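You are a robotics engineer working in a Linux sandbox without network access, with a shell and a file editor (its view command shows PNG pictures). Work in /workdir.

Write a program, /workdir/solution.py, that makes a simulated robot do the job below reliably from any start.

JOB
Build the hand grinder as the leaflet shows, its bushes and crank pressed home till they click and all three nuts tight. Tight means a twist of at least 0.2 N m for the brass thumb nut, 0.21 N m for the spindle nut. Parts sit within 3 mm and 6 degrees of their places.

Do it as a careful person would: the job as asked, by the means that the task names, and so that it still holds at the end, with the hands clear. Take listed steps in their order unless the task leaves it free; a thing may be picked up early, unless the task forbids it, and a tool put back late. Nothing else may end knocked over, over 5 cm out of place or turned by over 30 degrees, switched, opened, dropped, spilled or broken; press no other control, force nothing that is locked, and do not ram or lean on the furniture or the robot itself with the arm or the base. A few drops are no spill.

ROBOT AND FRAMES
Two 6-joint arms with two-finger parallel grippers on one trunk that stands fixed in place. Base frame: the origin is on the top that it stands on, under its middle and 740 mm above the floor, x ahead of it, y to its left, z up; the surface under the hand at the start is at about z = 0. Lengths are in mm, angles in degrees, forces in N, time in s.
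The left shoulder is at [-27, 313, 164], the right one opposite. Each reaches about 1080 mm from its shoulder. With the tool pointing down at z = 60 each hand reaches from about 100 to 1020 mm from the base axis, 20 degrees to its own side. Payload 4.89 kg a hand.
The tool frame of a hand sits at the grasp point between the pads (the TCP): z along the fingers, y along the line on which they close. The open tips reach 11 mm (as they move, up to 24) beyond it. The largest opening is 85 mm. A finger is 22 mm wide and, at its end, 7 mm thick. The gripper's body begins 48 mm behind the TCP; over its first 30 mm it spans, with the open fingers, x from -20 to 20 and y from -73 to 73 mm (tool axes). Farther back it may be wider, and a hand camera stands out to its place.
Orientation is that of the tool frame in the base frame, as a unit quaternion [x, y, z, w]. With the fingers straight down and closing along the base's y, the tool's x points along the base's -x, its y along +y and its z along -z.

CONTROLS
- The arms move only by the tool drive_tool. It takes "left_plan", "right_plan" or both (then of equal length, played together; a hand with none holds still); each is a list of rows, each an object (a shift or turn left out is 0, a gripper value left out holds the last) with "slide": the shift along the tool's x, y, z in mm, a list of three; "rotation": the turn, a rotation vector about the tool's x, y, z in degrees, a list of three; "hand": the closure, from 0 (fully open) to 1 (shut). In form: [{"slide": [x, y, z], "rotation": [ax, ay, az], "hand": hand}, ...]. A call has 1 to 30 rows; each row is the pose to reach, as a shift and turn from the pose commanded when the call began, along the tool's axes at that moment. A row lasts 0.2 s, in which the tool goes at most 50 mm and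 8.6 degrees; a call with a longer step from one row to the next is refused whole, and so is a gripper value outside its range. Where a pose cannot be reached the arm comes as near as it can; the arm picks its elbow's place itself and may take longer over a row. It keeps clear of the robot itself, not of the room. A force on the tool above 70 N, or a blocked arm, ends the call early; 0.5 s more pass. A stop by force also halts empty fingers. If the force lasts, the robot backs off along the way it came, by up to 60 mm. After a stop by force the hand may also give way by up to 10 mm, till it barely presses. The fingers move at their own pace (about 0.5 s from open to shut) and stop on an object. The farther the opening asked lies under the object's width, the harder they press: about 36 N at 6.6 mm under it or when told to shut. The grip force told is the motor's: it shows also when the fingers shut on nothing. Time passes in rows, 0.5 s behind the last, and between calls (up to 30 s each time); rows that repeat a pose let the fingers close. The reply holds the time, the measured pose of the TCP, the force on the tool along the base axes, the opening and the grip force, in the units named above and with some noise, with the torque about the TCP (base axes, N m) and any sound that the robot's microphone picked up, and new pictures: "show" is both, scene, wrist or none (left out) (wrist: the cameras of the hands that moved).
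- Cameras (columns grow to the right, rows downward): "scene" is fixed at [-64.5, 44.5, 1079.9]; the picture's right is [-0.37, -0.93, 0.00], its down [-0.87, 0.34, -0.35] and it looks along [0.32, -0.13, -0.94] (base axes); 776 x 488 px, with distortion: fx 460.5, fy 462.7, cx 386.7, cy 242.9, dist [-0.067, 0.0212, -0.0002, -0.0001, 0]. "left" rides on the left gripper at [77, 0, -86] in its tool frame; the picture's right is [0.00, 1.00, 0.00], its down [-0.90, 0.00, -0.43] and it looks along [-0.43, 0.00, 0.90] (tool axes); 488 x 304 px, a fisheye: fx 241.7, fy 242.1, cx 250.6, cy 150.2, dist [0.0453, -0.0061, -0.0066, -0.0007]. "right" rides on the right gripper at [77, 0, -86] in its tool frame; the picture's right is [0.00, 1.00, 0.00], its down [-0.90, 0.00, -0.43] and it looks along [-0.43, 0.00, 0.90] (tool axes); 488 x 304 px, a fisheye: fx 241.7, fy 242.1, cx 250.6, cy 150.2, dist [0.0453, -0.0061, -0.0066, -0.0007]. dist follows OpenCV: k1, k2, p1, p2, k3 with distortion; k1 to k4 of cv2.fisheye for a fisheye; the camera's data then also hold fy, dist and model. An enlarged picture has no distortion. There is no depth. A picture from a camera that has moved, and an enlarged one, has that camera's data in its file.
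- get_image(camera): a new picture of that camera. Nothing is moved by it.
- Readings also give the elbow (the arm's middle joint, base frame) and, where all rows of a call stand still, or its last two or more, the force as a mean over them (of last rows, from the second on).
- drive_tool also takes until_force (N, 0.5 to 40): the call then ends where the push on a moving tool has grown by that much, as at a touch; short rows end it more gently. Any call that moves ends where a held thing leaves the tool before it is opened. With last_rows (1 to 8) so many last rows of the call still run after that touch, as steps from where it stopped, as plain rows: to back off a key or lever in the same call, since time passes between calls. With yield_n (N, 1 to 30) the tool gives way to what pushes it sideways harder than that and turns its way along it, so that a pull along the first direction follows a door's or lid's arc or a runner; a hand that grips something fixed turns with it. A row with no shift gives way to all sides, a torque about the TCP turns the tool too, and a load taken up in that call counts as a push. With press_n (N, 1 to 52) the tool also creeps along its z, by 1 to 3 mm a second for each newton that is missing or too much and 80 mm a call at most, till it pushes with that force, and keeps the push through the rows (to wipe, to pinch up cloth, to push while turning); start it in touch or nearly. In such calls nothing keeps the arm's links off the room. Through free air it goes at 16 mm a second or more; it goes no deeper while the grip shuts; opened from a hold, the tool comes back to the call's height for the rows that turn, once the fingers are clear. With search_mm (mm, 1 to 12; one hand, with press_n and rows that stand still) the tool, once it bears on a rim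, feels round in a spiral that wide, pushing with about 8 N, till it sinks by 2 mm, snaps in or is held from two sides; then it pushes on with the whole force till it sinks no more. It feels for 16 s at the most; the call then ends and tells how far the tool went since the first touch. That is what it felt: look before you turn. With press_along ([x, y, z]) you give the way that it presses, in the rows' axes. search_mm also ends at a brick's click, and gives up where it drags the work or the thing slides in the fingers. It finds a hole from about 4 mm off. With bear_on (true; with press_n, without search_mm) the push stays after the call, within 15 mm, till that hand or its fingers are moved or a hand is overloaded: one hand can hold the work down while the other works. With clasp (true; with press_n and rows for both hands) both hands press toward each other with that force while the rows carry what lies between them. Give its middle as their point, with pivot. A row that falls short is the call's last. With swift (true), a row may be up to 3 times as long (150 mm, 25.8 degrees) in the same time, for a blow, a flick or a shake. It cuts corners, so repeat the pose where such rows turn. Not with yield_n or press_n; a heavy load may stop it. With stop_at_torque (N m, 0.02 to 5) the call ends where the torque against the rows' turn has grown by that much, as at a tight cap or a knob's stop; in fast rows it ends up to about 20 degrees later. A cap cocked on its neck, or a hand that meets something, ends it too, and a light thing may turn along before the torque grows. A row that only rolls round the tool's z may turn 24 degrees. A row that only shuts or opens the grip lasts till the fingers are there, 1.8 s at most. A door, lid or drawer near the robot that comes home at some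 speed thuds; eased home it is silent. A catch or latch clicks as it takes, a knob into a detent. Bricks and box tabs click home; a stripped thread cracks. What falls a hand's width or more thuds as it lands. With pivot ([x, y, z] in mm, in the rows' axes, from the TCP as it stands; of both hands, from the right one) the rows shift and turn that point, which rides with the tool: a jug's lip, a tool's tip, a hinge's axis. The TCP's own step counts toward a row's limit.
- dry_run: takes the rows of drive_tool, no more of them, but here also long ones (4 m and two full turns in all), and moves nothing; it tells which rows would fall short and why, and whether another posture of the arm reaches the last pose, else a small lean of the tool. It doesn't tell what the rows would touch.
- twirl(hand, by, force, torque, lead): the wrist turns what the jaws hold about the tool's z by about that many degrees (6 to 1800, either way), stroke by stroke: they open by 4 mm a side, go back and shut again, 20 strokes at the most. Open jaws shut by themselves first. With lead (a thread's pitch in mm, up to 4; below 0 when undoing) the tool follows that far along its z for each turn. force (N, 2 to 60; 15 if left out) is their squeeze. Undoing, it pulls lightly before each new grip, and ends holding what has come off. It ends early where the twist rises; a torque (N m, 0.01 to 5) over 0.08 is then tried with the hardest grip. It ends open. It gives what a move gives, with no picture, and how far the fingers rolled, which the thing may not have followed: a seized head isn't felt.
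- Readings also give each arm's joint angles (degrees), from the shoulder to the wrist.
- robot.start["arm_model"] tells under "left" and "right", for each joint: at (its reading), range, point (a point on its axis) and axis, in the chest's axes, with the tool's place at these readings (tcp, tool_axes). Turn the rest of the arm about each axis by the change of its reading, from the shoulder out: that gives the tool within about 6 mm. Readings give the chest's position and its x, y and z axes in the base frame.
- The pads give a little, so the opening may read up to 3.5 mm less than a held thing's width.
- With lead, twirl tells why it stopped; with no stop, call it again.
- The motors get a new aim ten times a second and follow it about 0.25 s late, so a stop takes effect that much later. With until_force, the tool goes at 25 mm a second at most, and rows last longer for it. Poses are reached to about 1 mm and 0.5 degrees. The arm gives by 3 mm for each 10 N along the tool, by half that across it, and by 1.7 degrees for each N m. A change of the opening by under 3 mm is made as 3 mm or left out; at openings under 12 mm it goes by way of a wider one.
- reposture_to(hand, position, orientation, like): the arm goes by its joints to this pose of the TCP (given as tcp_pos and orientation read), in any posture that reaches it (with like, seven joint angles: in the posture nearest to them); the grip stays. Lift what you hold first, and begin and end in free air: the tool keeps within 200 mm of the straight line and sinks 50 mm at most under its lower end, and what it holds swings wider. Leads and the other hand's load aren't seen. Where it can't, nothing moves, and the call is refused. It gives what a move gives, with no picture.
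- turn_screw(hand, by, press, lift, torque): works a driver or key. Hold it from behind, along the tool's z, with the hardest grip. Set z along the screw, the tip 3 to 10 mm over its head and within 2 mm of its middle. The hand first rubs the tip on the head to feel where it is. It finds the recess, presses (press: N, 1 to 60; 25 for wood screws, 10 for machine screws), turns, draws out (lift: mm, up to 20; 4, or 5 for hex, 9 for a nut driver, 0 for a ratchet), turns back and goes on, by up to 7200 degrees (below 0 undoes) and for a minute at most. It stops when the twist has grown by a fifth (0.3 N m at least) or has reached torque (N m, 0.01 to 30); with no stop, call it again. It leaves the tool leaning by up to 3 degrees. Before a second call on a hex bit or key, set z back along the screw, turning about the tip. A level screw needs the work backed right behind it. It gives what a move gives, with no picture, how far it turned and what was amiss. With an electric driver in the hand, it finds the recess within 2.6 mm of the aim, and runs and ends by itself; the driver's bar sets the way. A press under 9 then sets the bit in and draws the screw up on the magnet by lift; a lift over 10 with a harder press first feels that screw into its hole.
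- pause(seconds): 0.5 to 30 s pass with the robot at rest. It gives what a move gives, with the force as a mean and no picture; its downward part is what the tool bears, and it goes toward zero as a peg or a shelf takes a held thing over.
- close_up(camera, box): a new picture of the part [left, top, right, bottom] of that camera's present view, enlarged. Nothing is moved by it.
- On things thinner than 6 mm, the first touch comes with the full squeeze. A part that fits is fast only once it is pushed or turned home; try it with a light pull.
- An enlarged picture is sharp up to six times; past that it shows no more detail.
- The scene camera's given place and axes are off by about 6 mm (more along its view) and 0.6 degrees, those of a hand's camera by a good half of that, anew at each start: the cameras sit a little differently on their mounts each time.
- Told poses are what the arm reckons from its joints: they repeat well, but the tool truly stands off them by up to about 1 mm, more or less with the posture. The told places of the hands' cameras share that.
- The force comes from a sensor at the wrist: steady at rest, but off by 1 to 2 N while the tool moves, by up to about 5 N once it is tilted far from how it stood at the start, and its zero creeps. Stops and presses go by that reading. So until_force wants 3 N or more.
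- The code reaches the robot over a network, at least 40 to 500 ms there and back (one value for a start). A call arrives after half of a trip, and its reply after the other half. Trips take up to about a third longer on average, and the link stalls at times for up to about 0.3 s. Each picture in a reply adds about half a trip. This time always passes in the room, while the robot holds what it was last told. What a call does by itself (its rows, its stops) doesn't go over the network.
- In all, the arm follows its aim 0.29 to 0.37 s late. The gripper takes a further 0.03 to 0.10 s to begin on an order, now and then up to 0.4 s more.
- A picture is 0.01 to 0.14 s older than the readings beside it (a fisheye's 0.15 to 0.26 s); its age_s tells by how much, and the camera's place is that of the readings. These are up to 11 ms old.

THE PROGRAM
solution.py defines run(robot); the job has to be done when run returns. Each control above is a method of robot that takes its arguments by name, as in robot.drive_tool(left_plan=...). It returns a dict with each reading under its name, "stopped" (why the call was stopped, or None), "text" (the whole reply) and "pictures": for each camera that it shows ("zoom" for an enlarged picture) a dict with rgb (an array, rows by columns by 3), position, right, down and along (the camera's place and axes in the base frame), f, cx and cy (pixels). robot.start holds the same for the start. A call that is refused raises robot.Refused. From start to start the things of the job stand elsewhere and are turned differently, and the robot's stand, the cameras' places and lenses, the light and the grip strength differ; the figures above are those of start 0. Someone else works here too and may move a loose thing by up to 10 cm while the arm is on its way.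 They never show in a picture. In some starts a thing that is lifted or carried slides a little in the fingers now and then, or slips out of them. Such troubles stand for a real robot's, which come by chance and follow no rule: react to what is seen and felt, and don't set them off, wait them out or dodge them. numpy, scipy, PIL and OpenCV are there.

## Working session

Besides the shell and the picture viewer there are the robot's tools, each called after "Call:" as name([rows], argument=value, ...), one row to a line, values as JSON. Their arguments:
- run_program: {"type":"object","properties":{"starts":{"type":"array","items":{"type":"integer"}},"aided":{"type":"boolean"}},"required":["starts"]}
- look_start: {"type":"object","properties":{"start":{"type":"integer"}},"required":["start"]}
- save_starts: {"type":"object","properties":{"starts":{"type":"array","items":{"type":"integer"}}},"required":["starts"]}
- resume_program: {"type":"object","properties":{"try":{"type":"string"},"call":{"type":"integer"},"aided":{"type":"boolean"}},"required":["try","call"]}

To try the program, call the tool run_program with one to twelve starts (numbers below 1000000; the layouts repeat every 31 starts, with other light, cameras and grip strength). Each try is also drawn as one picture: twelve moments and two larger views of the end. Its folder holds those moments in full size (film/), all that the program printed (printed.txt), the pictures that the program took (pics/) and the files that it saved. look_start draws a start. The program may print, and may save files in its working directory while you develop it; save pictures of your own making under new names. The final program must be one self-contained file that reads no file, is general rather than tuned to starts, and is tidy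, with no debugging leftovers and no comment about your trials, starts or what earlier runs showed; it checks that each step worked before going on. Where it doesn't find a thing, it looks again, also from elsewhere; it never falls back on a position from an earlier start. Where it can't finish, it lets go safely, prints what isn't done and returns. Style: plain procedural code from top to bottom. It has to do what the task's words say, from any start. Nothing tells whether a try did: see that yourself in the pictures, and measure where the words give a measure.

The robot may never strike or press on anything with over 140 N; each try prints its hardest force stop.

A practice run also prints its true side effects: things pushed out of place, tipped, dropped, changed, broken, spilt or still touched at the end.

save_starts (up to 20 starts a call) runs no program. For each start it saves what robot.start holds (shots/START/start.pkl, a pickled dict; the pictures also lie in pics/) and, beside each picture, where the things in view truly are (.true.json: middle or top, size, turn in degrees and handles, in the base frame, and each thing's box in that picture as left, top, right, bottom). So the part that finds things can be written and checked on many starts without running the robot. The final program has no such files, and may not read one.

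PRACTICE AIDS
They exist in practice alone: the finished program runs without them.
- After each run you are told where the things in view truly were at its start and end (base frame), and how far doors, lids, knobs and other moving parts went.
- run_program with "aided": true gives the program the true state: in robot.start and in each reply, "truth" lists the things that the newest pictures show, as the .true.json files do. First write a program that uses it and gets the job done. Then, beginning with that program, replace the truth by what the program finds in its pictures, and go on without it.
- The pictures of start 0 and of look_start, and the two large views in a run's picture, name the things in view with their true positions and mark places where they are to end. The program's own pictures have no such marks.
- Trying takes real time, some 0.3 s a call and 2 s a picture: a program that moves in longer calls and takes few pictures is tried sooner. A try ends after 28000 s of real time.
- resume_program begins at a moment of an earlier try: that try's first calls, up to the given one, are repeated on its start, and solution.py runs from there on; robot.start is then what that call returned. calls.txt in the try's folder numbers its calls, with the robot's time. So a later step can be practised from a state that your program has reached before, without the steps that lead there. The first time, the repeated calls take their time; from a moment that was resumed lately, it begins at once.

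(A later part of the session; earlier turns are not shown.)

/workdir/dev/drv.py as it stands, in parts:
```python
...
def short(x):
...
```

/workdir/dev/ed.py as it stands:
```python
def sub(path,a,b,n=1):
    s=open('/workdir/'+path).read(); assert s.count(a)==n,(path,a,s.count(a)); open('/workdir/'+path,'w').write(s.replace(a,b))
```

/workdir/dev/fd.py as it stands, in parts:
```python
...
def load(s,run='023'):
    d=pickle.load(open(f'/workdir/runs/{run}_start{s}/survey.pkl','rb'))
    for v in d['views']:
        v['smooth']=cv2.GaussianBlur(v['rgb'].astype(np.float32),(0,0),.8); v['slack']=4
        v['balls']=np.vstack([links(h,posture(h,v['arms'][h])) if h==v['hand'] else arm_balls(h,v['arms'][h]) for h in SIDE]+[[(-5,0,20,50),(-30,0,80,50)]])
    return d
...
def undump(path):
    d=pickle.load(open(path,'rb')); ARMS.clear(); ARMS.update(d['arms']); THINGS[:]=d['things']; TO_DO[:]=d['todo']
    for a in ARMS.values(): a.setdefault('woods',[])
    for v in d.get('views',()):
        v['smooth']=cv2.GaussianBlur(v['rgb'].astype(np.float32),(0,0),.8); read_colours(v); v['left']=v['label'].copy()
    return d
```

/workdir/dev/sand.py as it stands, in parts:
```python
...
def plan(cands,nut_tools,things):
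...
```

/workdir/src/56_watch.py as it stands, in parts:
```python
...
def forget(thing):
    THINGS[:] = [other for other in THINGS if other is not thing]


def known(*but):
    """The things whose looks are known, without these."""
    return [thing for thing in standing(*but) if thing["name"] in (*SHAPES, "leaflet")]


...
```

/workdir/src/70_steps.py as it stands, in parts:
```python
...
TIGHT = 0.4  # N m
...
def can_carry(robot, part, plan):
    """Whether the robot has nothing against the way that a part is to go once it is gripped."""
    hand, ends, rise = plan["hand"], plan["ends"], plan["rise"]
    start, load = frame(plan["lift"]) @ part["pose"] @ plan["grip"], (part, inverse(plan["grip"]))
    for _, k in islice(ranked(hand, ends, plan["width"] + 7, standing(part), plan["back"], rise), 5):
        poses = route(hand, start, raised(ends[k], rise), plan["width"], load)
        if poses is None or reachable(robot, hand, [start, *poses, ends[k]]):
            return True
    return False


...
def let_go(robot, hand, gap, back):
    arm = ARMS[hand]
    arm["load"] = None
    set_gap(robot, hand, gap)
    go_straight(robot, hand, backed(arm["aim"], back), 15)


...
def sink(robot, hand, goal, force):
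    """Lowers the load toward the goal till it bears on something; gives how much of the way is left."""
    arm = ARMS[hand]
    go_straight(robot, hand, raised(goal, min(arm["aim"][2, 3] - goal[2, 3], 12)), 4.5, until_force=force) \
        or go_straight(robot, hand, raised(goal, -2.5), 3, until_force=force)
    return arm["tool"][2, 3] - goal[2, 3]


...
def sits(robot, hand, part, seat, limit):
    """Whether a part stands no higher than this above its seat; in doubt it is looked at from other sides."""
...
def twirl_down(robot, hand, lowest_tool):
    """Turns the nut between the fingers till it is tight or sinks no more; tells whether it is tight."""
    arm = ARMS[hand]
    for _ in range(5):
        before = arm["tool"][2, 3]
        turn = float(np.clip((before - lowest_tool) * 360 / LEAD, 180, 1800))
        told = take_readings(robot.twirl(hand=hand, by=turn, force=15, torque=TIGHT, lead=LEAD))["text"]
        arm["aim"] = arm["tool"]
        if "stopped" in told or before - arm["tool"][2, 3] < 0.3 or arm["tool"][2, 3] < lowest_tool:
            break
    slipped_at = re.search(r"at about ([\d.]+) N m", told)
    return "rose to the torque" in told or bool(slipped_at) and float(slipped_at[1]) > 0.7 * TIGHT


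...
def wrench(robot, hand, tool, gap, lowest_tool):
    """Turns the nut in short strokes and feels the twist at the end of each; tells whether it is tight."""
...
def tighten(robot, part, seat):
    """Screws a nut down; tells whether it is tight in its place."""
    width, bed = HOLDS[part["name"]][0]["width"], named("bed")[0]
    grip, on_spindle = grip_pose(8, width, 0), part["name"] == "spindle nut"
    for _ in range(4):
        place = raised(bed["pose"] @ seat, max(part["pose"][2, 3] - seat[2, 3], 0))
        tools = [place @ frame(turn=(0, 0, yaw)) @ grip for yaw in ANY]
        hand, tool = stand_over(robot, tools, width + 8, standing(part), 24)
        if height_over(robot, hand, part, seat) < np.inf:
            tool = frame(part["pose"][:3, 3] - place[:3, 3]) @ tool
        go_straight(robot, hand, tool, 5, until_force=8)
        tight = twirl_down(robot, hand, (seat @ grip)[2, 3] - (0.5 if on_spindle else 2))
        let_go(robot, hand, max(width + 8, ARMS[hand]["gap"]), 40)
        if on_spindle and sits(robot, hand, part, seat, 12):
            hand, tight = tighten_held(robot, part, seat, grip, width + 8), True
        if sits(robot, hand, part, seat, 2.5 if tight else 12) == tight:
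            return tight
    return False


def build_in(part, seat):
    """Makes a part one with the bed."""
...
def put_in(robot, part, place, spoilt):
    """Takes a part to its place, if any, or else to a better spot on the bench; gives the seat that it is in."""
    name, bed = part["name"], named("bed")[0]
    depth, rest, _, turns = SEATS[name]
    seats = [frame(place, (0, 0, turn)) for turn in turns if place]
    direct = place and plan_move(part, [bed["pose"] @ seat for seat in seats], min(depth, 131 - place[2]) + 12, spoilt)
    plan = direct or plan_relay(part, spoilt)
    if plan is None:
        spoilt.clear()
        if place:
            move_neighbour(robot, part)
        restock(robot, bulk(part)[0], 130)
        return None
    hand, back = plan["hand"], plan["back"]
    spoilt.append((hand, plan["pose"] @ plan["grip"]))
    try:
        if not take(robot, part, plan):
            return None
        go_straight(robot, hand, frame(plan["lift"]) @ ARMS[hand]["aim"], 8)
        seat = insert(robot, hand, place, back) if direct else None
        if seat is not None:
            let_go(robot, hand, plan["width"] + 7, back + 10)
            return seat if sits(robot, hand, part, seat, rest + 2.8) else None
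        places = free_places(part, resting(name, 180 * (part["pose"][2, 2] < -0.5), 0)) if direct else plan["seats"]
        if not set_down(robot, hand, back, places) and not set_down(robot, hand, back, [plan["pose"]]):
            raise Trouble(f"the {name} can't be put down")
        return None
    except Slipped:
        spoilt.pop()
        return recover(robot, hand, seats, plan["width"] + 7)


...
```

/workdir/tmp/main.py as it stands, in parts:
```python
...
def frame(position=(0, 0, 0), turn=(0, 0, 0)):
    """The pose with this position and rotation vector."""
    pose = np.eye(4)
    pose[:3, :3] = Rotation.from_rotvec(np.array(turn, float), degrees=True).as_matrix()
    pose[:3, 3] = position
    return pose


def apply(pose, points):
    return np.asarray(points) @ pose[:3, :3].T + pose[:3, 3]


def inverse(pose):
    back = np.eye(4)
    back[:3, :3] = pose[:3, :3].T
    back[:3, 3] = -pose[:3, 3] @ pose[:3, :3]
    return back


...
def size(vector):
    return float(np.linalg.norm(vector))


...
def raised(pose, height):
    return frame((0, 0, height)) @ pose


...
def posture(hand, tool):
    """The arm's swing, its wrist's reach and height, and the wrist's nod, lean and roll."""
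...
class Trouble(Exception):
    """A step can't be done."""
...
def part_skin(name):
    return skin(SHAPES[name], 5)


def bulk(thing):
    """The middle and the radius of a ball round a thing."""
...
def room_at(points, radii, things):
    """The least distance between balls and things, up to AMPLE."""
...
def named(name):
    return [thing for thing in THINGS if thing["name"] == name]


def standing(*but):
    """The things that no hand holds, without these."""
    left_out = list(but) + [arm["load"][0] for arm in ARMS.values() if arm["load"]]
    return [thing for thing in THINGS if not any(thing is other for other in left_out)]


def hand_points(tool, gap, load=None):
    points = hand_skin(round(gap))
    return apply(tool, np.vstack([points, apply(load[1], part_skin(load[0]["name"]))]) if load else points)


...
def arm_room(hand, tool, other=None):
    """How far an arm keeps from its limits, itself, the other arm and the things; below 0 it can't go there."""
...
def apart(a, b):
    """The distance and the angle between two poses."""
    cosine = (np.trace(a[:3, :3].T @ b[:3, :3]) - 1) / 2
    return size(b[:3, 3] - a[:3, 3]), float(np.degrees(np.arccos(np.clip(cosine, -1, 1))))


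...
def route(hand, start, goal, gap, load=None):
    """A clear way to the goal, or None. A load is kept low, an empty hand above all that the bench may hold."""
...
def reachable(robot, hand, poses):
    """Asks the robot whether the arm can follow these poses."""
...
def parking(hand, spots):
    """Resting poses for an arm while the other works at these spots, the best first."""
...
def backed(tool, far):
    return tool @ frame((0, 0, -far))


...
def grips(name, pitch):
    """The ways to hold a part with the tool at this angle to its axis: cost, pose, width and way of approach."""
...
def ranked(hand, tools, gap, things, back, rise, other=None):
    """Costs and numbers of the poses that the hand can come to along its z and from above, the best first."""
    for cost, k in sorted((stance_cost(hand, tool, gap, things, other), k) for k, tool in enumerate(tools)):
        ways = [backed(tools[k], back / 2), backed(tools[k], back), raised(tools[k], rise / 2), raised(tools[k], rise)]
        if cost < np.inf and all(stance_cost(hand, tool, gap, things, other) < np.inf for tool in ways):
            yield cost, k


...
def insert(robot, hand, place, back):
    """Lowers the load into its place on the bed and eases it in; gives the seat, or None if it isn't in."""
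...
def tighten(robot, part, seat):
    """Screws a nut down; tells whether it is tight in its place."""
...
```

```bash
cd /workdir && for r in 043_start0 046_start62; do grep -n "plan_.*(flange(166\|take(flange(166" runs/$r/log.txt | cut -c1-260; done; n=$(grep -n "^\[765 " runs/047_start93/log.txt | tail -1 | cut -d: -f1); sed -n "$n,\$p" runs/047_start93/log.txt | grep -v "measure(\|confirm(\|inspect\|watch(\|restock\|take_stock\|move_neigh" | cut -c1-280 | head -40; grep -n "twirl\|tighten" runs/047_start109/log.txt | sed -n 1,26p | cut -c1-520 | grep -v "truth\|twirl_down"
```

```text
364:[585 1373s]  plan_move(flange(166.5,-490.8,-0.1 t0.0 y-0)s0.85 [24] 35.70 []) -> plan[right c161 w34 b32 pitch38 tool(172.6,-491.2,26.3 t142.0 y176)]   
366:[592 1385s]  take(flange(166.5,-490.8,-0.1 t0.0 y-0)s0.85 plan[right c161 w34 b32 pitch38 tool(172.6,-491.2,26.3 t142.0 y176)]) -> True gap 33.2  
519:[863 1972s]  plan_move(flange(166.0,-490.5,0.1 t0.0 y0)s0.82 [24] 35.70 []) -> plan[right c141 w34 b32 pitch38 tool(169.9,-495.1,26.5 t142.0 y130)]   
521:[870 1984s]  take(flange(166.0,-490.5,0.1 t0.0 y0)s0.82 plan[right c141 w34 b32 pitch38 tool(169.9,-495.1,26.5 t142.0 y130)]) -> True gap 33.2  
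[780 1771s]  plan_move(flange(166.2,-491.0,0.1 t0.0 y-0)s0.85 [24] 60 []) -> None   
[780 1771s]   plan_move(flange(166.2,-491.0,0.1 t0.0 y-0)s0.85 [48] 30 [] 0) -> None   
[780 1771s]   plan_drag(flange(166.2,-491.0,0.1 t0.0 y-0)s0.85 []) -> None  cpu3 
[780 1771s]  plan_relay(flange(166.2,-491.0,0.1 t0.0 y-0)s0.85 []) -> None  cpu5 
[795 1798s]  plan_move(flange(166.1,-490.7,-0.0 t0.0 y-0)s0.82 [24] 60 []) -> plan[right c211 w34 b32 pitch50 tool(166.8,-501.6,24.6 t130.0 y94)]   
[803 1814s]  take(flange(166.1,-490.7,-0.0 t0.0 y-0)s0.82 plan[right c211 w34 b32 pitch50 tool(166.8,-501.6,24.6 t130.0 y94)]) -> True gap 32.8 cpu3 
[804 1815s]  insert(right [46 0 83] 32) 
[805 1815s]    DRY  row 1, 2, 3, 4, 5, 6, 7, 8, 9, 10, 11, 12, 13, 14, 15, 16, 17, 18, 19, 20, 21, 22, 23, 24, 25, 26, 27 (row 1: the arm wou 
[806 1815s]    DRY  row 1, 2, 3, 4, 5, 6, 7, 8, 9, 10, 11, 12, 13, 14, 15, 16 (row 1: the arm would meet the robot's body; short by 47.0 mm a  !1 travels failed, first r(234.7,-83.8,167.5 t130.0 y146)
[807 1815s]    DRY  row 1, 2 (row 1: the arm would meet the robot's body; short by 24.0 mm and 0.0 degrees; another posture of the arm reache  !1 travels failed, first r(232.8,-86.1,167.5 t130.0 y131)
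[808 1815s]    DRY  row 1, 2, 3, 4, 5, 6, 7, 8, 9, 10, 11, 12, 13, 14, 15, 16, 17, 18, 19, 20, 21, 22, 23, 24, 25, 26, 27 (row 1: the arm wou  !1 travels failed, first r(217.4,-69.2,167.5 t130.0 y-49)
[809 1815s]    DRY  row 1, 2 (row 1: the arm would meet the robot's body; short by 24.0 mm and 0.0 degrees; another posture of the arm reache  !1 travels failed, first r(236.0,-81.1,167.5 t130.0 y161)
[809 1815s]   bring(right [24] 32 60) -> None  cpu21  !1 travels failed, first r(219.8,-67.5,167.5 t130.0 y-64)
[809 1815s]  insert -> None  cpu21 
[809 1815s]  set_down(right 32 [48]) 
[810 1815s]    DRY  row 1, 2, 3, 4, 5, 6, 7, 8, 9, 10, 11, 12, 13, 14, 15, 16, 17, 18, 19, 20 (row 1: the arm would meet the robot's body; sh 
[811 1815s]    DRY  row 1, 2, 3, 4, 5, 6, 7, 8, 9 (row 1: the arm would meet the robot's body; short by 24.0 mm and 0.0 degrees; another post  !1 travels failed, first r(198.1,107.2,57.5 t130.0 y-147)
[812 1815s]    DRY  row 1, 2, 3, 4, 5, 6, 7, 8, 9, 10, 11, 12, 13, 14, 15, 16, 17, 18 (row 1: the arm would meet the robot's body; short by 2  !1 travels failed, first r(367.7,-38.0,57.5 t130.0 y-87)
[813 1815s]    DRY  row 1, 2, 3, 4, 5, 6, 7, 8, 9, 10, 11, 12, 13, 14, 15, 16, 17 (row 1: the arm would meet the robot's body; short by 24.0   !1 travels failed, first r(277.7,22.0,57.5 t130.0 y-87)
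[814 1815s]    DRY  row 1, 2, 3, 4, 5, 6, 7, 8, 9, 10 (row 1: the arm would meet the robot's body; short by 47.0 mm and 0.0 degrees; another   !1 travels failed, first r(199.2,95.8,57.5 t130.0 y153)
[814 1815s]   bring(right [48] 32 30) -> None  cpu17  !1 travels failed, first r(362.2,-40.1,57.5 t130.0 y-57)
[814 1815s]  set_down -> False  cpu17 
[814 1815s]  set_down(right 32 [(166.1,-490.7,-0.0 t0.0 y-0)]) 
[814 1815s]   bring(right [(166.1,-490.7,2.9 t0.0 y-0)] 32 30) -> None   
[814 1815s]  set_down -> False   
[814 1815s] mount RAISED Trouble the flange can't be put down 
[814 1815s] set_down(right 40 [48]) 
[815 1815s]   DRY  row 1, 2, 3, 4, 5, 6, 7, 8, 9 (row 1: the arm would meet the robot's body; short by 24.0 mm and 0.0 degrees; another post 
[816 1815s]   DRY  row 1, 2, 3, 4, 5, 6, 7, 8, 9, 10, 11, 12, 13, 14, 15, 16, 17, 18 (row 1: the arm would meet the robot's body; short by 2  !1 travels failed, first r(367.7,-38.0,57.5 t130.0 y-87)
[817 1815s]   DRY  row 1, 2, 3, 4, 5, 6, 7, 8, 9, 10, 11, 12, 13, 14, 15, 16, 17 (row 1: the arm would meet the robot's body; short by 24.0   !1 travels failed, first r(277.7,22.0,57.5 t130.0 y-87)
[818 1815s]   DRY  row 1, 2, 3, 4, 5, 6, 7, 8, 9, 10 (row 1: the arm would meet the robot's body; short by 47.0 mm and 0.0 degrees; another   !1 travels failed, first r(199.2,95.8,57.5 t130.0 y153)
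[819 1815s]   DRY  row 1, 2, 3, 4, 5, 6, 7, 8, 9, 10, 11, 12, 13, 14, 15, 16, 17, 18, 19, 20, 21 (row 1: the arm would meet the robot's body  !1 travels failed, first r(362.2,-40.1,57.5 t130.0 y-57)
[819 1815s]  bring(right [48] 40 30) -> None  cpu17  !1 travels failed, first r(272.2,19.9,57.5 t130.0 y-57)
[819 1815s] set_down -> False  cpu17 
[821 1876s]  drive_tool right {'until_force': 4} p=[167.3, -502.6, 24.7] F=[0.3, -1.3, -0.4] T=[0.26, -0.02, 0.09] gap=32.8 ["stopped in row 2 (right hand): the force on the tool changed by as much as was asked; the commanded pose now lies on the row's line, as far along as the t
[821 1876s] sink(right (167.0,-502.2,24.7 t130.0 y94) 4) -> 0.00   
280:[510 944s]  tighten(thumb nut(289.7,-56.3,87.8 t0.1 y-27)s0.93 (92.0,0.0,80.8 t0.0 y75)) 
287:[518 1015s]    twirl right {'hand': 'right', 'by': 1800.0, 'force': 15, 'torque': 0.4, 'lead': 1.25} p=[289.0, -56.3, 115.5] F=[-0.3, 0.3, -0.6] T=[-0.04, -0.02, 0.02] gap=40.1 ['fingers rolled: 1040.0', 'strokes: 7'] 
289:[520 1076s]    twirl right {'hand': 'right', 'by': 1354.8884716179073, 'force': 15, 'torque': 0.4, 'lead': 1.25} p=[289.0, -56.5, 111.8] F=[0.0, -0.1, -0.1] T=[0.03, 0.02, 0.0] gap=40.9 ['fingers rolled: 900.0', 'strokes: 6'] 
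291:[522 1122s]    twirl right {'hand': 'right', 'by': 289.28847161790645, 'force': 15, 'torque': 0.4, 'lead': 1.25} p=[289.1, -56.0, 111.6] F=[-0.4, 0.1, -0.4] T=[0.0, -0.06, 0.01] gap=40.1 ['fingers rolled: 289.0', 'strokes: 5'] 
304:[535 1177s]    twirl right {'hand': 'right', 'by': 346.88847161790727, 'force': 15, 'torque': 0.4, 'lead': 1.25} p=[288.3, -56.5, 110.7] F=[-0.4, 0.2, -0.6] T=[-0.02, -0.04, 0.01] gap=40.1 ['fingers rolled: 347.0', 'strokes: 6'] 
317:[547 1251s]    twirl right {'hand': 'right', 'by': 634.8884716179073, 'force': 15, 'torque': 0.4, 'lead': 1.25} p=[288.5, -56.3, 112.8] F=[-0.1, 0.0, -0.5] T=[-0.01, -0.02, 0.01] gap=40.5 ['fingers rolled: 592.0', 'strokes: 7'] 
330:[560 1311s]    twirl right {'hand': 'right', 'by': 375.68847161790563, 'force': 15, 'torque': 0.4, 'lead': 1.25} p=[287.8, -56.5, 111.8] F=[-0.4, 0.1, -0.6] T=[-0.01, -0.05, 0.02] gap=40.1 ['fingers rolled: 376.0', 'strokes: 5'] 
337:[564 1315s]  tighten -> False  cpu8 
357:[588 1363s]  tighten(thumb nut(286.8,-56.3,80.7 t0.0 y-28)s0.89 (92.0,0.0,80.8 t0.0 y75)) 
364:[596 1400s]    twirl left {'hand': 'left', 'by': 721.2884716179065, 'force': 15, 'torque': 0.4, 'lead': 1.25} p=[286.6, -56.5, 113.1] F=[-0.1, 0.8, -1.0] T=[-0.12, -0.01, -0.03] gap=40.5 ['fingers rolled: 173.0', 'strokes: 4', 'stopped: the twist at the wrist rose to the torque asked for'] 
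371:[600 1403s]  tighten -> True   
393:[635 1470s]  tighten(thumb nut(327.2,122.6,87.9 t0.0 y32)s0.86 (-92.0,0.0,80.8 t0.0 y135)) 
400:[643 1541s]    twirl left {'hand': 'left', 'by': 1800.0, 'force': 15, 'torque': 0.4, 'lead': 1.25} p=[327.3, 123.6, 116.3] F=[0.1, 0.4, -1.4] T=[-0.06, 0.01, -0.03] gap=39.5 ['fingers rolled: 1020.0', 'strokes: 7'] 
402:[645 1604s]    twirl left {'hand': 'left', 'by': 1585.2884716179065, 'force': 15, 'torque': 0.4, 'lead': 1.25} p=[326.4, 123.6, 113.3] F=[0.6, 0.9, -1.2] T=[-0.12, 0.08, -0.02] gap=40.5 ['fingers rolled: 900.0', 'strokes: 6'] 
404:[647 1674s]    twirl left {'hand': 'left', 'by': 721.2884716179065, 'force': 15, 'torque': 0.4, 'lead': 1.25} p=[327.0, 123.6, 111.2] F=[0.4, 0.0, -1.8] T=[0.0, 0.04, -0.02] gap=39.5 ['fingers rolled: 556.0', 'strokes: 8'] 
406:[649 1693s]    twirl left {'hand': 'left', 'by': 180.0, 'force': 15, 'torque': 0.4, 'lead': 1.25} p=[327.2, 123.5, 110.7] F=[-0.1, 0.3, -1.4] T=[-0.04, -0.03, -0.02] gap=40.5 ['fingers rolled: 180.0', 'strokes: 3'] 
419:[661 1740s]    twirl left {'hand': 'left', 'by': 519.6884716179056, 'force': 15, 'torque': 0.4, 'lead': 1.25} p=[326.7, 123.2, 112.4] F=[-0.2, 0.6, -1.4] T=[-0.09, -0.04, -0.03] gap=40.5 ['fingers rolled: 178.0', 'strokes: 5', 'stopped: the twist at the wrist rose to the torque asked for'] 
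426:[665 1744s]  tighten -> True  cpu4 
522:[839 2080s]  tighten(spindle nut(296.6,-10.8,121.8 t0.1 y17)s0.95 (46.0,0.0,115.3 t0.0 y120)) 
```

```bash
cd /workdir && sed -n 276,372p runs/047_start109/log.txt | grep "height_over\|twirl r\|twirl l\|truth" | sed -E "s/\(92.0,0.0,80.8 t0.0 y[0-9]*\)//; s/'force': 15.*'lead': 1.25//; s/'hand': '[a-z]*', //" | cut -c1-250; echo; for f in runs/04[2367]_start*/log.txt; do python - "$f" <<'EOF'
import sys,re
out=[];cur=None
for l in open(sys.argv[1]):
    if 'tighten(thumb' in l: cur=[]; out.append(cur)
    elif 'tighten(spindle' in l: cur=None
    m=re.search(r"fingers rolled: (\d+).*strokes: (\d+)",l)
    if m and cur is not None and 'twirl ' in l: cur.append(int(m[1]))
print(' '.join(f"{sum(c)}/{len(c)}" for c in out),end=' | ')
EOF
done
```

```text
[510 944s]   height_over(right thumb nut(289.2,-56.3,88.3 t0.3 y-27)s0.93 ) -> 7.06 true[289.0, -57.0, 95.0] tilt0 yaw-61.0 z[88.0, 102.0]  
[515 949s]   height_over(right thumb nut(289.7,-56.3,87.8 t0.1 y-27)s0.93 ) -> 6.93 true[289.0, -57.0, 95.0] tilt0 yaw-61.0 z[88.0, 102.0]  
[518 1015s]    truth [('grinder bed', [299.0, 35.0, 49.0], -102.0), ('pinion spindle', [298.0, -11.0, 76.0], -175.0), ('small grindstone', [272.0, -315.0, 8.0], -142.0), ('spindle nut', [254.0, -122.0, 8.0], -13.0), ('hand crank', [444.0, -362.0, 50.
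[518 1015s]    twirl right {'by': 1800.0, } p=[289.0, -56.3, 115.5] F=[-0.3, 0.3, -0.6] T=[-0.04, -0.02, 0.02] gap=40.1 ['fingers rolled: 1040.0', 'strokes: 7'] 
[520 1076s]    truth [('grinder bed', [299.0, 35.0, 49.0], -102.0), ('pinion spindle', [298.0, -12.0, 76.0], -174.0), ('small grindstone', [272.0, -315.0, 8.0], -142.0), ('spindle nut', [254.0, -122.0, 8.0], -13.0), ('hand crank', [444.0, -362.0, 50.
[520 1076s]    twirl right {'by': 1354.8884716179073, } p=[289.0, -56.5, 111.8] F=[0.0, -0.1, -0.1] T=[0.03, 0.02, 0.0] gap=40.9 ['fingers rolled: 900.0', 'strokes: 6'] 
[522 1122s]    truth [('grinder bed', [299.0, 35.0, 49.0], -102.0), ('pinion spindle', [298.0, -12.0, 76.0], -174.0), ('small grindstone', [272.0, -315.0, 8.0], -142.0), ('spindle nut', [254.0, -122.0, 8.0], -13.0), ('hand crank', [444.0, -362.0, 50.
[522 1122s]    twirl right {'by': 289.28847161790645, } p=[289.1, -56.0, 111.6] F=[-0.4, 0.1, -0.4] T=[0.0, -0.06, 0.01] gap=40.1 ['fingers rolled: 289.0', 'strokes: 5'] 
[526 1125s]    height_over(right thumb nut(289.4,-56.5,87.7 t0.1 y-27)s0.93 ) -> -0.46 true[288.0, -57.0, 88.0] tilt0 yaw-91.0 z[81.0, 95.0]  
[532 1132s]   height_over(right thumb nut(288.6,-56.5,80.2 t0.2 y-27)s0.93 ) -> -0.81 true[288.0, -57.0, 88.0] tilt0 yaw-91.0 z[81.0, 95.0]  
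[535 1177s]    truth [('grinder bed', [299.0, 35.0, 49.0], -102.0), ('pinion spindle', [298.0, -12.0, 76.0], -174.0), ('small grindstone', [272.0, -315.0, 8.0], -142.0), ('spindle nut', [254.0, -122.0, 8.0], -13.0), ('hand crank', [444.0, -362.0, 50.
[535 1177s]    twirl right {'by': 346.88847161790727, } p=[288.3, -56.5, 110.7] F=[-0.4, 0.2, -0.6] T=[-0.02, -0.04, 0.01] gap=40.1 ['fingers rolled: 347.0', 'strokes: 6'] 
[539 1180s]    height_over(right thumb nut(288.9,-56.2,80.1 t0.1 y-27)s0.93 ) -> -0.09 true[288.0, -57.0, 88.0] tilt0 yaw-93.0 z[81.0, 95.0]  
[544 1186s]   height_over(right thumb nut(288.2,-56.3,80.6 t0.0 y-27)s0.93 ) -> -0.02 true[288.0, -57.0, 88.0] tilt0 yaw-93.0 z[81.0, 95.0]  
[547 1251s]    truth [('grinder bed', [299.0, 35.0, 49.0], -102.0), ('pinion spindle', [297.0, -12.0, 76.0], -175.0), ('small grindstone', [272.0, -315.0, 8.0], -142.0), ('spindle nut', [254.0, -122.0, 8.0], -13.0), ('hand crank', [444.0, -362.0, 50.
[547 1251s]    twirl right {'by': 634.8884716179073, } p=[288.5, -56.3, 112.8] F=[-0.1, 0.0, -0.5] T=[-0.01, -0.02, 0.01] gap=40.5 ['fingers rolled: 592.0', 'strokes: 7'] 
[551 1255s]    height_over(right thumb nut(288.4,-56.5,80.4 t0.0 y-27)s0.93 ) -> -0.30 true[288.0, -57.0, 88.0] tilt0 yaw-96.0 z[81.0, 95.0]  
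[557 1265s]   height_over(right thumb nut(287.9,-56.3,80.5 t0.0 y-27)s0.93 ) -> 0.02 true[288.0, -57.0, 88.0] tilt0 yaw-96.0 z[81.0, 95.0]  
[560 1311s]    truth [('grinder bed', [299.0, 35.0, 49.0], -102.0), ('pinion spindle', [297.0, -12.0, 76.0], -175.0), ('small grindstone', [272.0, -315.0, 8.0], -142.0), ('spindle nut', [254.0, -122.0, 8.0], -13.0)] 
[560 1311s]    twirl right {'by': 375.68847161790563, } p=[287.8, -56.5, 111.8] F=[-0.4, 0.1, -0.6] T=[-0.01, -0.05, 0.02] gap=40.1 ['fingers rolled: 376.0', 'strokes: 5'] 
[564 1315s]    height_over(right thumb nut(287.5,-56.2,80.5 t0.0 y-28)s0.93 ) -> -0.53 true[288.0, -57.0, 88.0] tilt0 yaw-97.0 z[81.0, 95.0]  
[587 1363s]    height_over(left thumb nut(287.4,-56.6,104.6 t0.1 y-27)s0.89 ) -> -0.03 true[287.0, -57.0, 88.0] tilt0 yaw-98.0 z[81.0, 95.0]  
[593 1369s]   height_over(left thumb nut(286.8,-56.3,80.7 t0.0 y-28)s0.89 ) -> 0.15 true[287.0, -57.0, 88.0] tilt0 yaw-98.0 z[81.0, 95.0]  
[596 1400s]    truth [('grinder bed', [298.0, 35.0, 49.0], -103.0), ('pinion spindle', [297.0, -12.0, 76.0], -175.0), ('small grindstone', [272.0, -315.0, 8.0], -142.0), ('spindle nut', [254.0, -122.0, 8.0], -13.0)] 
[596 1400s]    twirl left {'by': 721.2884716179065, } p=[286.6, -56.5, 113.1] F=[-0.1, 0.8, -1.0] T=[-0.12, -0.01, -0.03] gap=40.5 ['fingers rolled: 173.0', 'strokes: 4', 'stopped: the twist at the wrist rose to the torque asked for'] 
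[600 1403s]    height_over(left thumb nut(286.9,-56.2,80.8 t0.0 y-28)s0.89 ) -> 0.17 true[286.0, -57.0, 88.0] tilt0 yaw-98.0 z[81.0, 95.0]  

2250/3 2527/4 | 2178/3 2380/3 | 2181/3 2540/3 | 2391/3 2645/3 | 2503/3 2386/3 | 2194/3 2315/4 | 2361/3 2187/3 | 2524/4 2671/4 | 2397/3 2449/4 | 2413/4 2260/3 | 2236/3 2198/3 | 2324/4 2566/5 | 2855/4 2313/4 |  | 2234/3 2416/4 | 3447/6 2447/3 | 2221/3 3400/7 | 2208/3 2369/3 | 2437/4 2297/3 | 2343/4 2176/3 |  | 2228/3 2213/3 |  | 2177/3 2371/3 | 2222/3 2189/3 | 2360/3 2284/3 | 3837/8 2907/4 | 2332/3 2188/3 | 2187/3 2198/3 | 2175/3 2201/3 | 2193/3 2193/3 | 3073/5 2470/3 | 2179/3 2179/3 | 3544/6 173/1 2834/5 | 2692/4 2417/4 | 2198/3 2189/3 | 2945/5 2331/3 | 2246/3 2175/3 | 2381/3 2309/3 | 2199/3 2215/3 | 
```

```bash
cd /workdir && export OMP_NUM_THREADS=1 && cat dev/fd.py | head -20; cat > tmp/t41.py <<'EOF'
import sys; sys.path.insert(0,'dev')
from fd import *
import drv
d=undump('runs/047_start93/i765.pkl')
part=min(named('flange'),key=lambda p:p['pose'][1,3]); part['pose']=frame((166.2,-491,0))
print([(t['name'],np.round(bulk(t)[0])) for t in THINGS if size(bulk(t)[0]-bulk(part)[0])<330])
for hand in SIDE:
    other=parking(OTHER[hand],[part['pose'][:3,3],named('bed')[0]['pose'][:3,3]])[0]
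    print(hand,'other',np.round(posture(OTHER[hand],other)),'now',np.round(posture(hand,ARMS[hand]['aim'])))
    for pitch in (0,12,25,38,50,62,76,-12,-25,-38,-50,-62):
        row=[]
        for cost,grip,width,back in grips('flange',pitch)[:1]:
            for turn in range(0,360,15):
                tool=part['pose']@frame(turn=(0,0,turn))@grip
                r=[arm_room(hand,t,other) for t in (tool,backed(tool,back),raised(tool,24),raised(tool,50))]
                h=room_at(hand_points(tool,46),0,standing(part))
                if r[0]>-6: row.append(f"{turn}:{r[0]:.0f}/{r[1]:.0f}/{r[2]:.0f}/{r[3]:.0f}h{h:.0f}")
        print(pitch,' '.join(row))
EOF
python tmp/t41.py
```

```text
import sys; sys.path.insert(0,'/workdir/dev')
from aid import *
PAL=np.array([(0,0,0),(90,110,120),(150,190,215),(40,80,140),(150,150,150),(0,170,0),(0,120,255),(0,255,255),(220,150,255),(0,0,255),(255,100,0),(70,50,50),(255,255,255)],np.uint8)
def load(s,run='023'):
    d=pickle.load(open(f'/workdir/runs/{run}_start{s}/survey.pkl','rb'))
    for v in d['views']:
        v['smooth']=cv2.GaussianBlur(v['rgb'].astype(np.float32),(0,0),.8); v['slack']=4
        v['balls']=np.vstack([links(h,posture(h,v['arms'][h])) if h==v['hand'] else arm_balls(h,v['arms'][h]) for h in SIDE]+[[(-5,0,20,50),(-30,0,80,50)]])
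    return d
def tilt(P): return round(float(np.degrees(np.arccos(np.clip(P[2,2],-1,1)))))
def judge(found,truth):
    T=[t for t in truth if t['name'] in NAMES]; used=set(); out=[]
    for f in found:
        c=bulk(f)[0]
        k=min(range(len(T)),key=lambda k:size(c[:2]-T[k]['centre'][:2])); e=size(c[:2]-T[k]['centre'][:2])
        if e<25 and NAMES[T[k]['name']]==f['name']:
            used|={j for j in range(len(T)) if T[j]['name']==T[k]['name'] and size(np.array(T[j]['centre'])-T[k]['centre'])<10}
            bad=abs(tilt(f['pose'])-T[k]['tilt'])>10
            out.append(f"{f['name'][:6]} {f['sure']:.2f}/{e:.0f}"+(f" TILT {tilt(f['pose'])} vs {T[k]['tilt']}" if bad else ''))
        else: out.append(f"[EXTRA {f['name']} {np.round(c).astype(int).tolist()} t{tilt(f['pose'])} {f['sure']:.2f}]")
[('rack', array([ 356., -320.,   18.])), ('stone', array([ 201., -385.,    8.])), ('crank', array([ 352., -400.,   50.])), ('flange', array([ 166., -491.,    4.])), ('spindle nut', array([ 449., -497.,    8.])), ('clutter', array([ -20., -720.,   19.])), ('clutter', array([ 168., -496.,   13.]))]
left other [-45. 360. 610.   0.   0.   0.] now [-10. 280. 610.   0.  -0.  -0.]
0 
12 180:-1/-7/-7/-16h-2
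25 
38 15:9/6/9/2h-5
50 15:8/-0/5/-0h-5
62 180:-4/-11/-3/-3h-2
76 75:-1/-70/-1/-1h-8 135:-1/-92/-1/-1h-5
-12 0:-1/-7/-7/-16h-2
-25 
-38 195:9/6/9/2h-5
-50 195:8/-0/5/-0h-5
-62 0:-4/-11/-3/-3h-2
right other [-10. 280. 610.   0.  -0.  -0.] now [-48. 429. 193.  53. -15. -11.]
0 
12 
25 300:-4/-10/-25/-20h-3 315:-4/3/-12/-8h-5 330:-5/10/-2/1h-5
38 0:7/22/14/22h-2 15:-1/15/6/14h-5 255:-2/-26/-46/-34h-3 285:-1/17/-3/2h-1 300:13/27/10/14h-3 315:16/27/22/26h-5 330:16/27/22/27h-5 345:13/27/19/27h-4
50 0:27/27/27/27h-2 15:18/27/23/25h-5 30:7/22/12/18h-7 270:10/27/8/12h1 285:27/27/27/27h-1 300:27/27/27/27h-3 315:27/27/27/27h-4 330:27/27/27/27h-5 345:27/27/27/27h-4
62 0:25/27/27/27h-2 30:-4/6/16/24h-7 45:11/27/14/18h-7 225:-0/-21/-50/-44h-7 255:17/27/13/15h-3 270:8/9/22/23h1 285:12/12/27/27h-1 300:24/24/27/27h-3 315:27/27/27/27h-5 330:27/27/27/27h-5 345:27/27/27/27h-4
76 0:5/12/18/27h-2 45:-5/-4/17/19h-7 60:2/12/-0/1h-7 75:-3/-3/-2/-15h-8 210:-1/-16/-0/-63h-7 315:5/-7/17/27h-5 330:5/12/27/27h-5 345:5/12/27/27h-4
-12 
-25 120:-4/10/-2/-2h-3 135:-4/11/5/7h-5 150:-5/10/4/7h-5
-38 120:5/2/5/5h-3 135:16/16/20/20h-5 150:16/27/22/27h-5 165:13/27/19/27h-4 180:7/22/14/22h-2 195:-1/15/6/14h-5
-50 135:4/1/4/4h-4 150:16/12/16/16h-5 165:27/25/27/27h-4 180:27/27/27/27h-2 195:18/27/22/23h-5 210:7/22/12/18h-7
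-62 150:-1/-4/-1/-1h-5 165:8/4/8/8h-4 180:19/14/19/19h-2 210:-4/6/16/20h-7 225:11/27/14/15h-7
```

```bash
cd /workdir && export OMP_NUM_THREADS=1 && grep -n "survey ->" runs/047_start93/log.txt | cut -c1-900; cat > tmp/t42.py <<'EOF'
import sys; sys.path.insert(0,'dev')
from fd import *
import drv
for run in sorted(glob.glob('runs/04[2-7]_start*')):
    seen=set()
    for f in sorted(glob.glob(run+'/c*.pkl'),key=lambda f:int(f.split('/c')[-1][:-4])):
        T=pickle.load(open(f,'rb'))['things']
        for part in T:
            if part['name'] in SEATS and part.get('sure',0)>0.55:
                pts=apply(part['pose'],part_skin(part['name']))
                for box in T:
                    if box['name']=='clutter' and room_at(pts,0,[box])<12:
                        key=(part['name'],tuple(np.round(bulk(box)[0])))
                        if key not in seen and bulk(part)[0][0]<620 and abs(bulk(part)[0][1]-T[0]['pose'][1,3])<600:
                            seen.add(key); print(f[5:],drv.short(part),'box',np.round(bulk(box)[0]),round(bulk(box)[1]),'room',round(room_at(pts,0,[box])),'mid',round(cdist(pts[:,:2],bulk(box)[0][None,:2]).min()))
EOF
python tmp/t42.py
```

```text
12:[94 164s] survey -> None bed(189.3,-49.8,0.0 t0.0 y-38)s0.90 unknown(0.0,0.0,0.0 t0.0 y0) wall(692.0,0.0,0.0 t0.0 y0) leaflet(508.0,-42.7,132.0 t70.0 y-2) leaflet(604.0,-45.3,132.0 t70.0 y-2) rack(352.0,216.0,0.0 t0.0 y91) rack(356.0,-320.0,0.0 t0.0 y86) clutter(28.0,-928.0,0.0 t0.0 y90) clutter(-20.0,-720.0,0.0 t0.0 y90) clutter(148.0,-72.0,0.0 t0.0 y90) clutter(168.0,-496.0,0.0 t0.0 y90) clutter(208.0,836.0,0.0 t0.0 y90) clutter(204.0,696.0,0.0 t0.0 y90) clutter(224.0,-864.0,0.0 t0.0 y90) clutter(336.0,856.0,0.0 t0.0 y90) clutter(384.0,-884.0,0.0 t0.0 y90) clutter(384.0,-824.0,0.0 t0.0 y90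) clutter(572.0,820.0,0.0 t0.0 y90) clutter(588.0,-924.0,0.0 t0.0 y90) clutter(624.0,428.0,0.0 t0.0 y90) cpu40 
042_start18/c178.pkl flange(258.4,-396.7,-0.0 t0.0 y-5)s0.76 box [ 252. -404.    7.] 24 room -7 mid 3
042_start6/c392.pkl drive gear(546.4,345.5,-0.0 t0.0 y5)s0.77 box [552. 324.   7.] 27 room 1 mid 2
043_start0/c93.pkl tool rest(598.8,416.9,4.4 t84.0 y-173)s0.68 box [608. 416.  13.] 37 room -10 mid 3
043_start0/c93.pkl tool rest(598.8,416.9,4.4 t84.0 y-173)s0.68 box [620. 468.  20.] 45 room -8 mid 20
043_start0/c93.pkl double gear(643.3,416.3,43.7 t125.0 y15)s0.59 box [608. 416.  13.] 37 room -13 mid 1
043_start0/c93.pkl double gear(643.3,416.3,43.7 t125.0 y15)s0.59 box [620. 468.  20.] 45 room -8 mid 24
043_start0/c93.pkl flange(166.3,-491.4,-0.0 t0.0 y15)s0.64 box [ 164. -492.    7.] 24 room -7 mid 1
043_start10/c99.pkl double gear(628.0,430.3,2.5 t32.0 y-140)s0.74 box [610. 453.  25.] 75 room -25 mid 1
044_start38/c189.pkl double gear(615.1,625.3,2.5 t32.0 y-165)s0.74 box [600. 572.  13.] 51 room -13 mid 18
044_start38/c189.pkl flange(177.7,-231.7,-0.0 t0.0 y-3)s0.72 box [ 176. -232.   13.] 31 room -8 mid 0
044_start46/c166.pkl bridge(429.6,92.7,-0.0 t0.0 y-63)s0.74 box [381. 165.  11.] 19 room -2 mid 6
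046_start62/c88.pkl double gear(609.1,473.3,0.0 t0.0 y2)s0.86 box [616. 416.  19.] 54 room -11 mid 26
046_start67/c763.pkl stone(66.3,-113.7,-0.0 t0.0 y15)s0.82 box [  64. -104.   14.] 42 room -13 mid 2
046_start71/c91.pkl flange(251.5,-371.9,0.0 t0.0 y0)s0.67 box [ 248. -368.   13.] 31 room -8 mid 2
046_start73/c171.pkl double gear(532.6,324.7,-0.0 t0.0 y17)s0.59 box [512. 344.   7.] 29 room -2 mid 4
047_start100/c563.pkl tool rest(617.5,554.0,4.4 t84.0 y180)s0.58 box [604. 556.  13.] 36 room -10 mid 7
047_start100/c563.pkl tool rest(617.5,554.0,4.4 t84.0 y180)s0.58 box [600. 616.   7.] 29 room -6 mid 11
047_start100/c563.pkl spindle nut(602.9,557.1,14.9 t90.0 y-110)s0.58 box [604. 556.  13.] 36 room -13 mid 1
047_start100/c1118.pkl tool rest(596.0,-354.6,0.0 t0.0 y70)s0.56 box [ 596. -396.   19.] 39 room 10 mid 20
047_start103/c82.pkl double gear(584.8,466.8,43.7 t125.0 y-163)s0.84 box [620. 424.  25.] 59 room -20 mid 19
047_start103/c82.pkl double gear(603.2,-523.0,-0.0 t0.0 y-3)s0.56 box [ 596. -516.    7.] 24 room -6 mid 1
047_start93/c94.pkl double gear(619.6,474.5,2.5 t32.0 y-165)s0.84 box [624. 428.  19.] 47 room -19 mid 14
047_start93/c94.pkl flange(166.1,-491.9,0.0 t0.0 y-10)s0.64 box [ 168. -496.   13.] 31 room -8 mid 2
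047_start96/c87.pkl double gear(119.2,227.5,31.9 t90.0 y-133)s0.66 box [ 72. 208.  13.] 31 room -7 mid 9
047_start98/c194.pkl flange(129.2,-248.6,0.0 t0.0 y-10)s0.68 box [ 128. -252.    7.] 27 room -7 mid 2
```

```bash
cd /workdir && export OMP_NUM_THREADS=1 && python - <<'EOF'
import sys; sys.path.insert(0,'dev')
from ed import sub
sub('src/56_watch.py','''def known(*but):''','''def forget_doubles(part):
    """Forgets the boxes of clutter that are nothing but this part."""
    points = apply(part["pose"], part_skin(part["name"]))
    for box in named("clutter"):
        if cdist(points[:, :2], bulk(box)[0][None, :2]).min() < 10:
            forget(box)


def known(*but):''')
sub('src/70_steps.py','''    seats = [frame(place, (0, 0, turn)) for turn in turns if place]
''','''    seats = [frame(place, (0, 0, turn)) for turn in turns if place]
    forget_doubles(part)
''')
sub('src/70_steps.py','''    hand, ends, rise = plan["hand"], plan["ends"], plan["rise"]
    start, load = frame(plan["lift"]) @ part["pose"] @ plan["grip"], (part, inverse(plan["grip"]))
    for _, k in islice(ranked(hand, ends, plan["width"] + 7, standing(part), plan["back"], rise), 5):
        poses = route(hand, start, raised(ends[k], rise), plan["width"], load)
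        if poses is None or reachable(robot, hand, [start, *poses, ends[k]]):
            return True
    return False
''','''    hand, ends, rise, tool = plan["hand"], plan["ends"], plan["rise"], part["pose"] @ plan["grip"]
    lifted, load = frame(plan["lift"]) @ tool, (part, inverse(plan["grip"]))
    if reachable(robot, hand, [tool, lifted]):
        for _, k in islice(ranked(hand, ends, plan["width"] + 7, standing(part), plan["back"], rise), 5):
            poses = route(hand, lifted, raised(ends[k], rise), plan["width"], load)
            if poses is None or reachable(robot, hand, [lifted, *poses, ends[k]]):
                return True
    return False
''')
sub('src/70_steps.py','''    hand, back = plan["hand"], plan["back"]
    spoilt.append((hand, plan["pose"] @ plan["grip"]))
''','''    hand, back, source = plan["hand"], plan["back"], plan["pose"] @ plan["grip"]
    spoilt.append((hand, source))
''')
sub('src/70_steps.py','''            raise Trouble(f"the {name} can't be put down")
        return None
''','''            if apart(ARMS[hand]["aim"], source)[0] > 70:
                raise Trouble(f"the {name} can't be put down")
            sink(robot, hand, source, 4)
            let_go(robot, hand, plan["gap"], back)
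        return None
''')
sub('src/70_steps.py','force=15, torque=TIGHT','force=28, torque=TIGHT')
sub('src/70_steps.py','''        tight = twirl_down(robot, hand, (seat @ grip)[2, 3] - (0.5 if on_spindle else 2))
''','''        lowest_tool = (seat @ grip)[2, 3] - (0.5 if on_spindle else 2)
        tight = (twirl_down(robot, hand, lowest_tool)
                 or not on_spindle and wrench(robot, hand, ARMS[hand]["aim"], width + 8, lowest_tool))
''')
sub('src/70_steps.py','''        if sits(robot, hand, part, seat, 2.5 if tight else 12) == tight:
            return tight
    return False
''','''        if sits(robot, hand, part, seat, 2.5 if tight else 12) == tight:
            return tight
    if sits(robot, hand, part, seat, 4):
        raise Trouble(f"the {part['name']} doesn't get tight")
    return False
''')
EOF
grep -n "mount(" runs/047_start109/log.txt | sed -n 10,12p; grep -n "mount(flange" runs/047_start93/log.txt; n=$(grep -n "mount(crank" runs/047_start109/log.txt | cut -d: -f1); sed -n "$n,\$p" runs/047_start109/log.txt | grep -v "measure(\|inspect\|watch(\|restock\|take_stock" | cut -c1-250 | sed -n 10,36p;  sed -n '/mount(bush/,$p' runs/047_start112/log.txt | grep -v "measure(\|inspect\|watch(\|restock\|take_stock" | cut -c1-250 | sed -n 6,20p
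```

```text
261:[478 879s] mount(thumb nut [92 0 80.80]) 
373:[600 1403s] mount(thumb nut [-92 0 80.80]) 
428:[665 1744s] mount(flange [46 0 83]) 
369:[687 1593s] mount(flange [46 0 83]) 
[963 2507s]  recover -> None []  
[973 2524s]   confirm(2views crank(452.1,49.6,10.9 t90.0 y-70)s0.77) -> True crank(451.8,49.5,10.3 t87.2 y-69)s0.73 true[485.0, 41.0, 10.0] tilt87 yaw111.0 z[-5.0, 25.0]  
[973 2524s]  plan_move(crank(451.8,49.5,10.3 t87.2 y-69)s0.73 [(316.8,78.6,97.5 t0.0 y77)] 27 []) -> None   
[973 2524s]   plan_move(crank(451.8,49.5,10.3 t87.2 y-69)s0.73 [48] 30 [] 0) -> None   
[973 2524s]   plan_move(crank(451.8,49.5,10.3 t87.2 y-69)s0.73 [48] 30 [] 7) -> None   
[973 2524s]   plan_move(crank(451.8,49.5,10.3 t87.2 y-69)s0.73 [48] 30 [] 7) -> None  cpu3 
[973 2524s]   plan_move(crank(451.8,49.5,10.3 t87.2 y-69)s0.73 [48] 30 [] 7) -> plan[left c66 w18 b40 pitch90 tool(505.9,31.0,28.4 t169.2 y-159)]   
[973 2524s]  plan_relay(crank(451.8,49.5,10.3 t87.2 y-69)s0.73 []) -> plan[left c66 w18 b40 pitch90 tool(505.9,31.0,28.4 t169.2 y-159)]  cpu8 
[983 2554s]  take(crank(451.8,49.5,10.3 t87.2 y-69)s0.73 plan[left c66 w18 b40 pitch90 tool(505.9,31.0,28.4 t169.2 y-159)]) -> True gap 18.8 cpu5 
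[984 2555s]  set_down(left 40 [48]) 
[988 2565s]   refit_load(left) -> True moved [-0.6  0.  -0.5] turned [-0.1  1.  -0.1] gap 18.8 (167.8,-79.3,44.8 t91.1 y-150)   
[991 2571s]   sink(left (158.0,-134.8,31.4 t168.0 y120) 4) -> -2.20   
[993 2574s]  set_down -> True  cpu5 
[1001 2585s]   confirm(2views crank(167.0,-78.8,12.0 t90.0 y-150)s0.73) -> True crank(166.6,-79.4,10.5 t85.8 y-149)s0.71  cpu6 
[1001 2585s]  plan_move(crank(166.6,-79.4,10.5 t85.8 y-149)s0.71 [(316.8,78.6,97.5 t0.0 y77)] 27 [[left (505.9,31.0,28.4 t169.2 y-159)]]) -> plan[right c156 w18 b32 pitch62 tool(163.0,-144.4,29.8 t154.4 y-64)]   
[1012 2616s]  take(crank(166.6,-79.4,10.5 t85.8 y-149)s0.71 plan[right c156 w18 b32 pitch62 tool(163.0,-144.4,29.8 t154.4 y-64)]) -> True gap 18.8 cpu7 
[1013 2618s]  insert(right [-46 0 98] 32) 
[1013 2618s]   bring(right [(316.8,78.6,97.5 t0.0 y77)] 32 27) -> None   
[1013 2618s]  insert -> None   
[1013 2618s]  set_down(right 32 [48]) 
[1017 2628s]   refit_load(right) -> True moved [0.3 0.3 0. ] turned [ 0.1 -0.5  0. ] gap 18.8 (210.4,140.5,29.8 t0.5 y150)   
[1020 2634s]    drive_tool right {'until_force': 4} p=[190.1, 174.3, 55.4] F=[2.9, 0.3, 1.0] T=[0.18, 0.03, -0.21] gap=18.8 ["stopped in row 6 (right hand): the force on the tool changed by as much as was asked; the commanded pose now lies on the row
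[1020 2634s]   sink(right (189.8,173.7,54.9 t117.3 y-135) 4) -> 0.47   
[1022 2637s]  set_down -> True  cpu6 
[1034 2661s]   confirm(2views crank(210.5,140.2,0.6 t0.2 y150)s0.71) -> True crank(212.8,139.2,4.1 t21.4 y149)s0.66   
[1034 2661s]  plan_move(crank(212.8,139.2,4.1 t21.4 y149)s0.66 [(316.8,78.6,97.5 t0.0 y77)] 27 [[left (505.9,31.0,28.4 t169.2 y-159)] [right (163.0,-144.4,29.8 t154.4 y-64)]]) -> plan[right c77 w22 b40 pitch12 tool(203.7,144.7,34.4 t146.6 y-31)]  cpu
[1046 2697s]  take(crank(212.8,139.2,4.1 t21.4 y149)s0.66 plan[right c77 w22 b40 pitch12 tool(203.7,144.7,34.4 t146.6 y-31)]) -> True gap 22.0 cpu5 
[100 215s]    FORCED 15 
[100 215s]  insert RAISED Slipped  
[100 215s]  recover(right [24] 29.60) 
[100 215s]  DROP bush(145.4,3.0,53.5 t0.3 y-8)s0.68 low 53 from bed 46 
[104 218s]    height_over(right bush(145.4,3.0,53.5 t0.3 y-8)s0.68 (46.0,0.0,15.0 t0.0 y165)) -> -0.89 true[162.0, -46.0, 11.0] tilt4 yaw22.0 z[0.0, 23.0]  
[105 218s]  recover -> (46.0,0.0,15.0 t0.0 y165) [('bronze bush', [162.0, -46.0, 11.0], 4)]  
[105 218s]  press_home(bush(145.5,3.7,14.2 t0.1 y-8)s0.68 (46.0,0.0,15.0 t0.0 y165)) 
[109 229s]   drive_tool right {'press_n': 35} p=[145.2, 3.4, 53.8] F=[-3.9, -8.6, 34.8] T=[-0.31, 0.26, -0.01] gap=0.0 [] 
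[114 239s]   drive_tool right {'press_n': 45} p=[145.6, 3.9, 53.8] F=[-4.9, -11.3, 45.4] T=[-0.41, 0.34, -0.01] gap=0.0 [] 
[115 241s]  press_home -> False   
[124 258s]   confirm(2views bush(227.5,186.8,-0.0 t0.0 y7)s0.94) -> True bush(227.1,186.8,-0.1 t0.0 y0)s0.95 true[227.0, 187.0, 11.0] tilt0 yaw-41.0 z[0.0, 22.0]  
[124 258s]  plan_move(bush(227.1,186.8,-0.1 t0.0 y0)s0.95 [24] 26 []) -> plan[left c72 w22.6 b32 pitch0 tool(227.1,186.8,38.9 t180.0 y-176)]  cpu8 
[134 285s]  take(bush(227.1,186.8,-0.1 t0.0 y0)s0.95 plan[left c72 w22.6 b32 pitch0 tool(227.1,186.8,38.9 t180.0 y-176)]) -> True gap 22.0  
[135 287s]  insert(left [46 0 15] 32) 
[140 292s]   refit_load(left) -> True moved [-0.6  0.2  0.2] turned [-0.  -1.2 -0. ] gap 22.0 (146.5,3.6,41.4 t1.3 y-53) true[146.0, 4.0, 53.0] tilt0 yaw-94.0 z[42.0, 64.0]  
```

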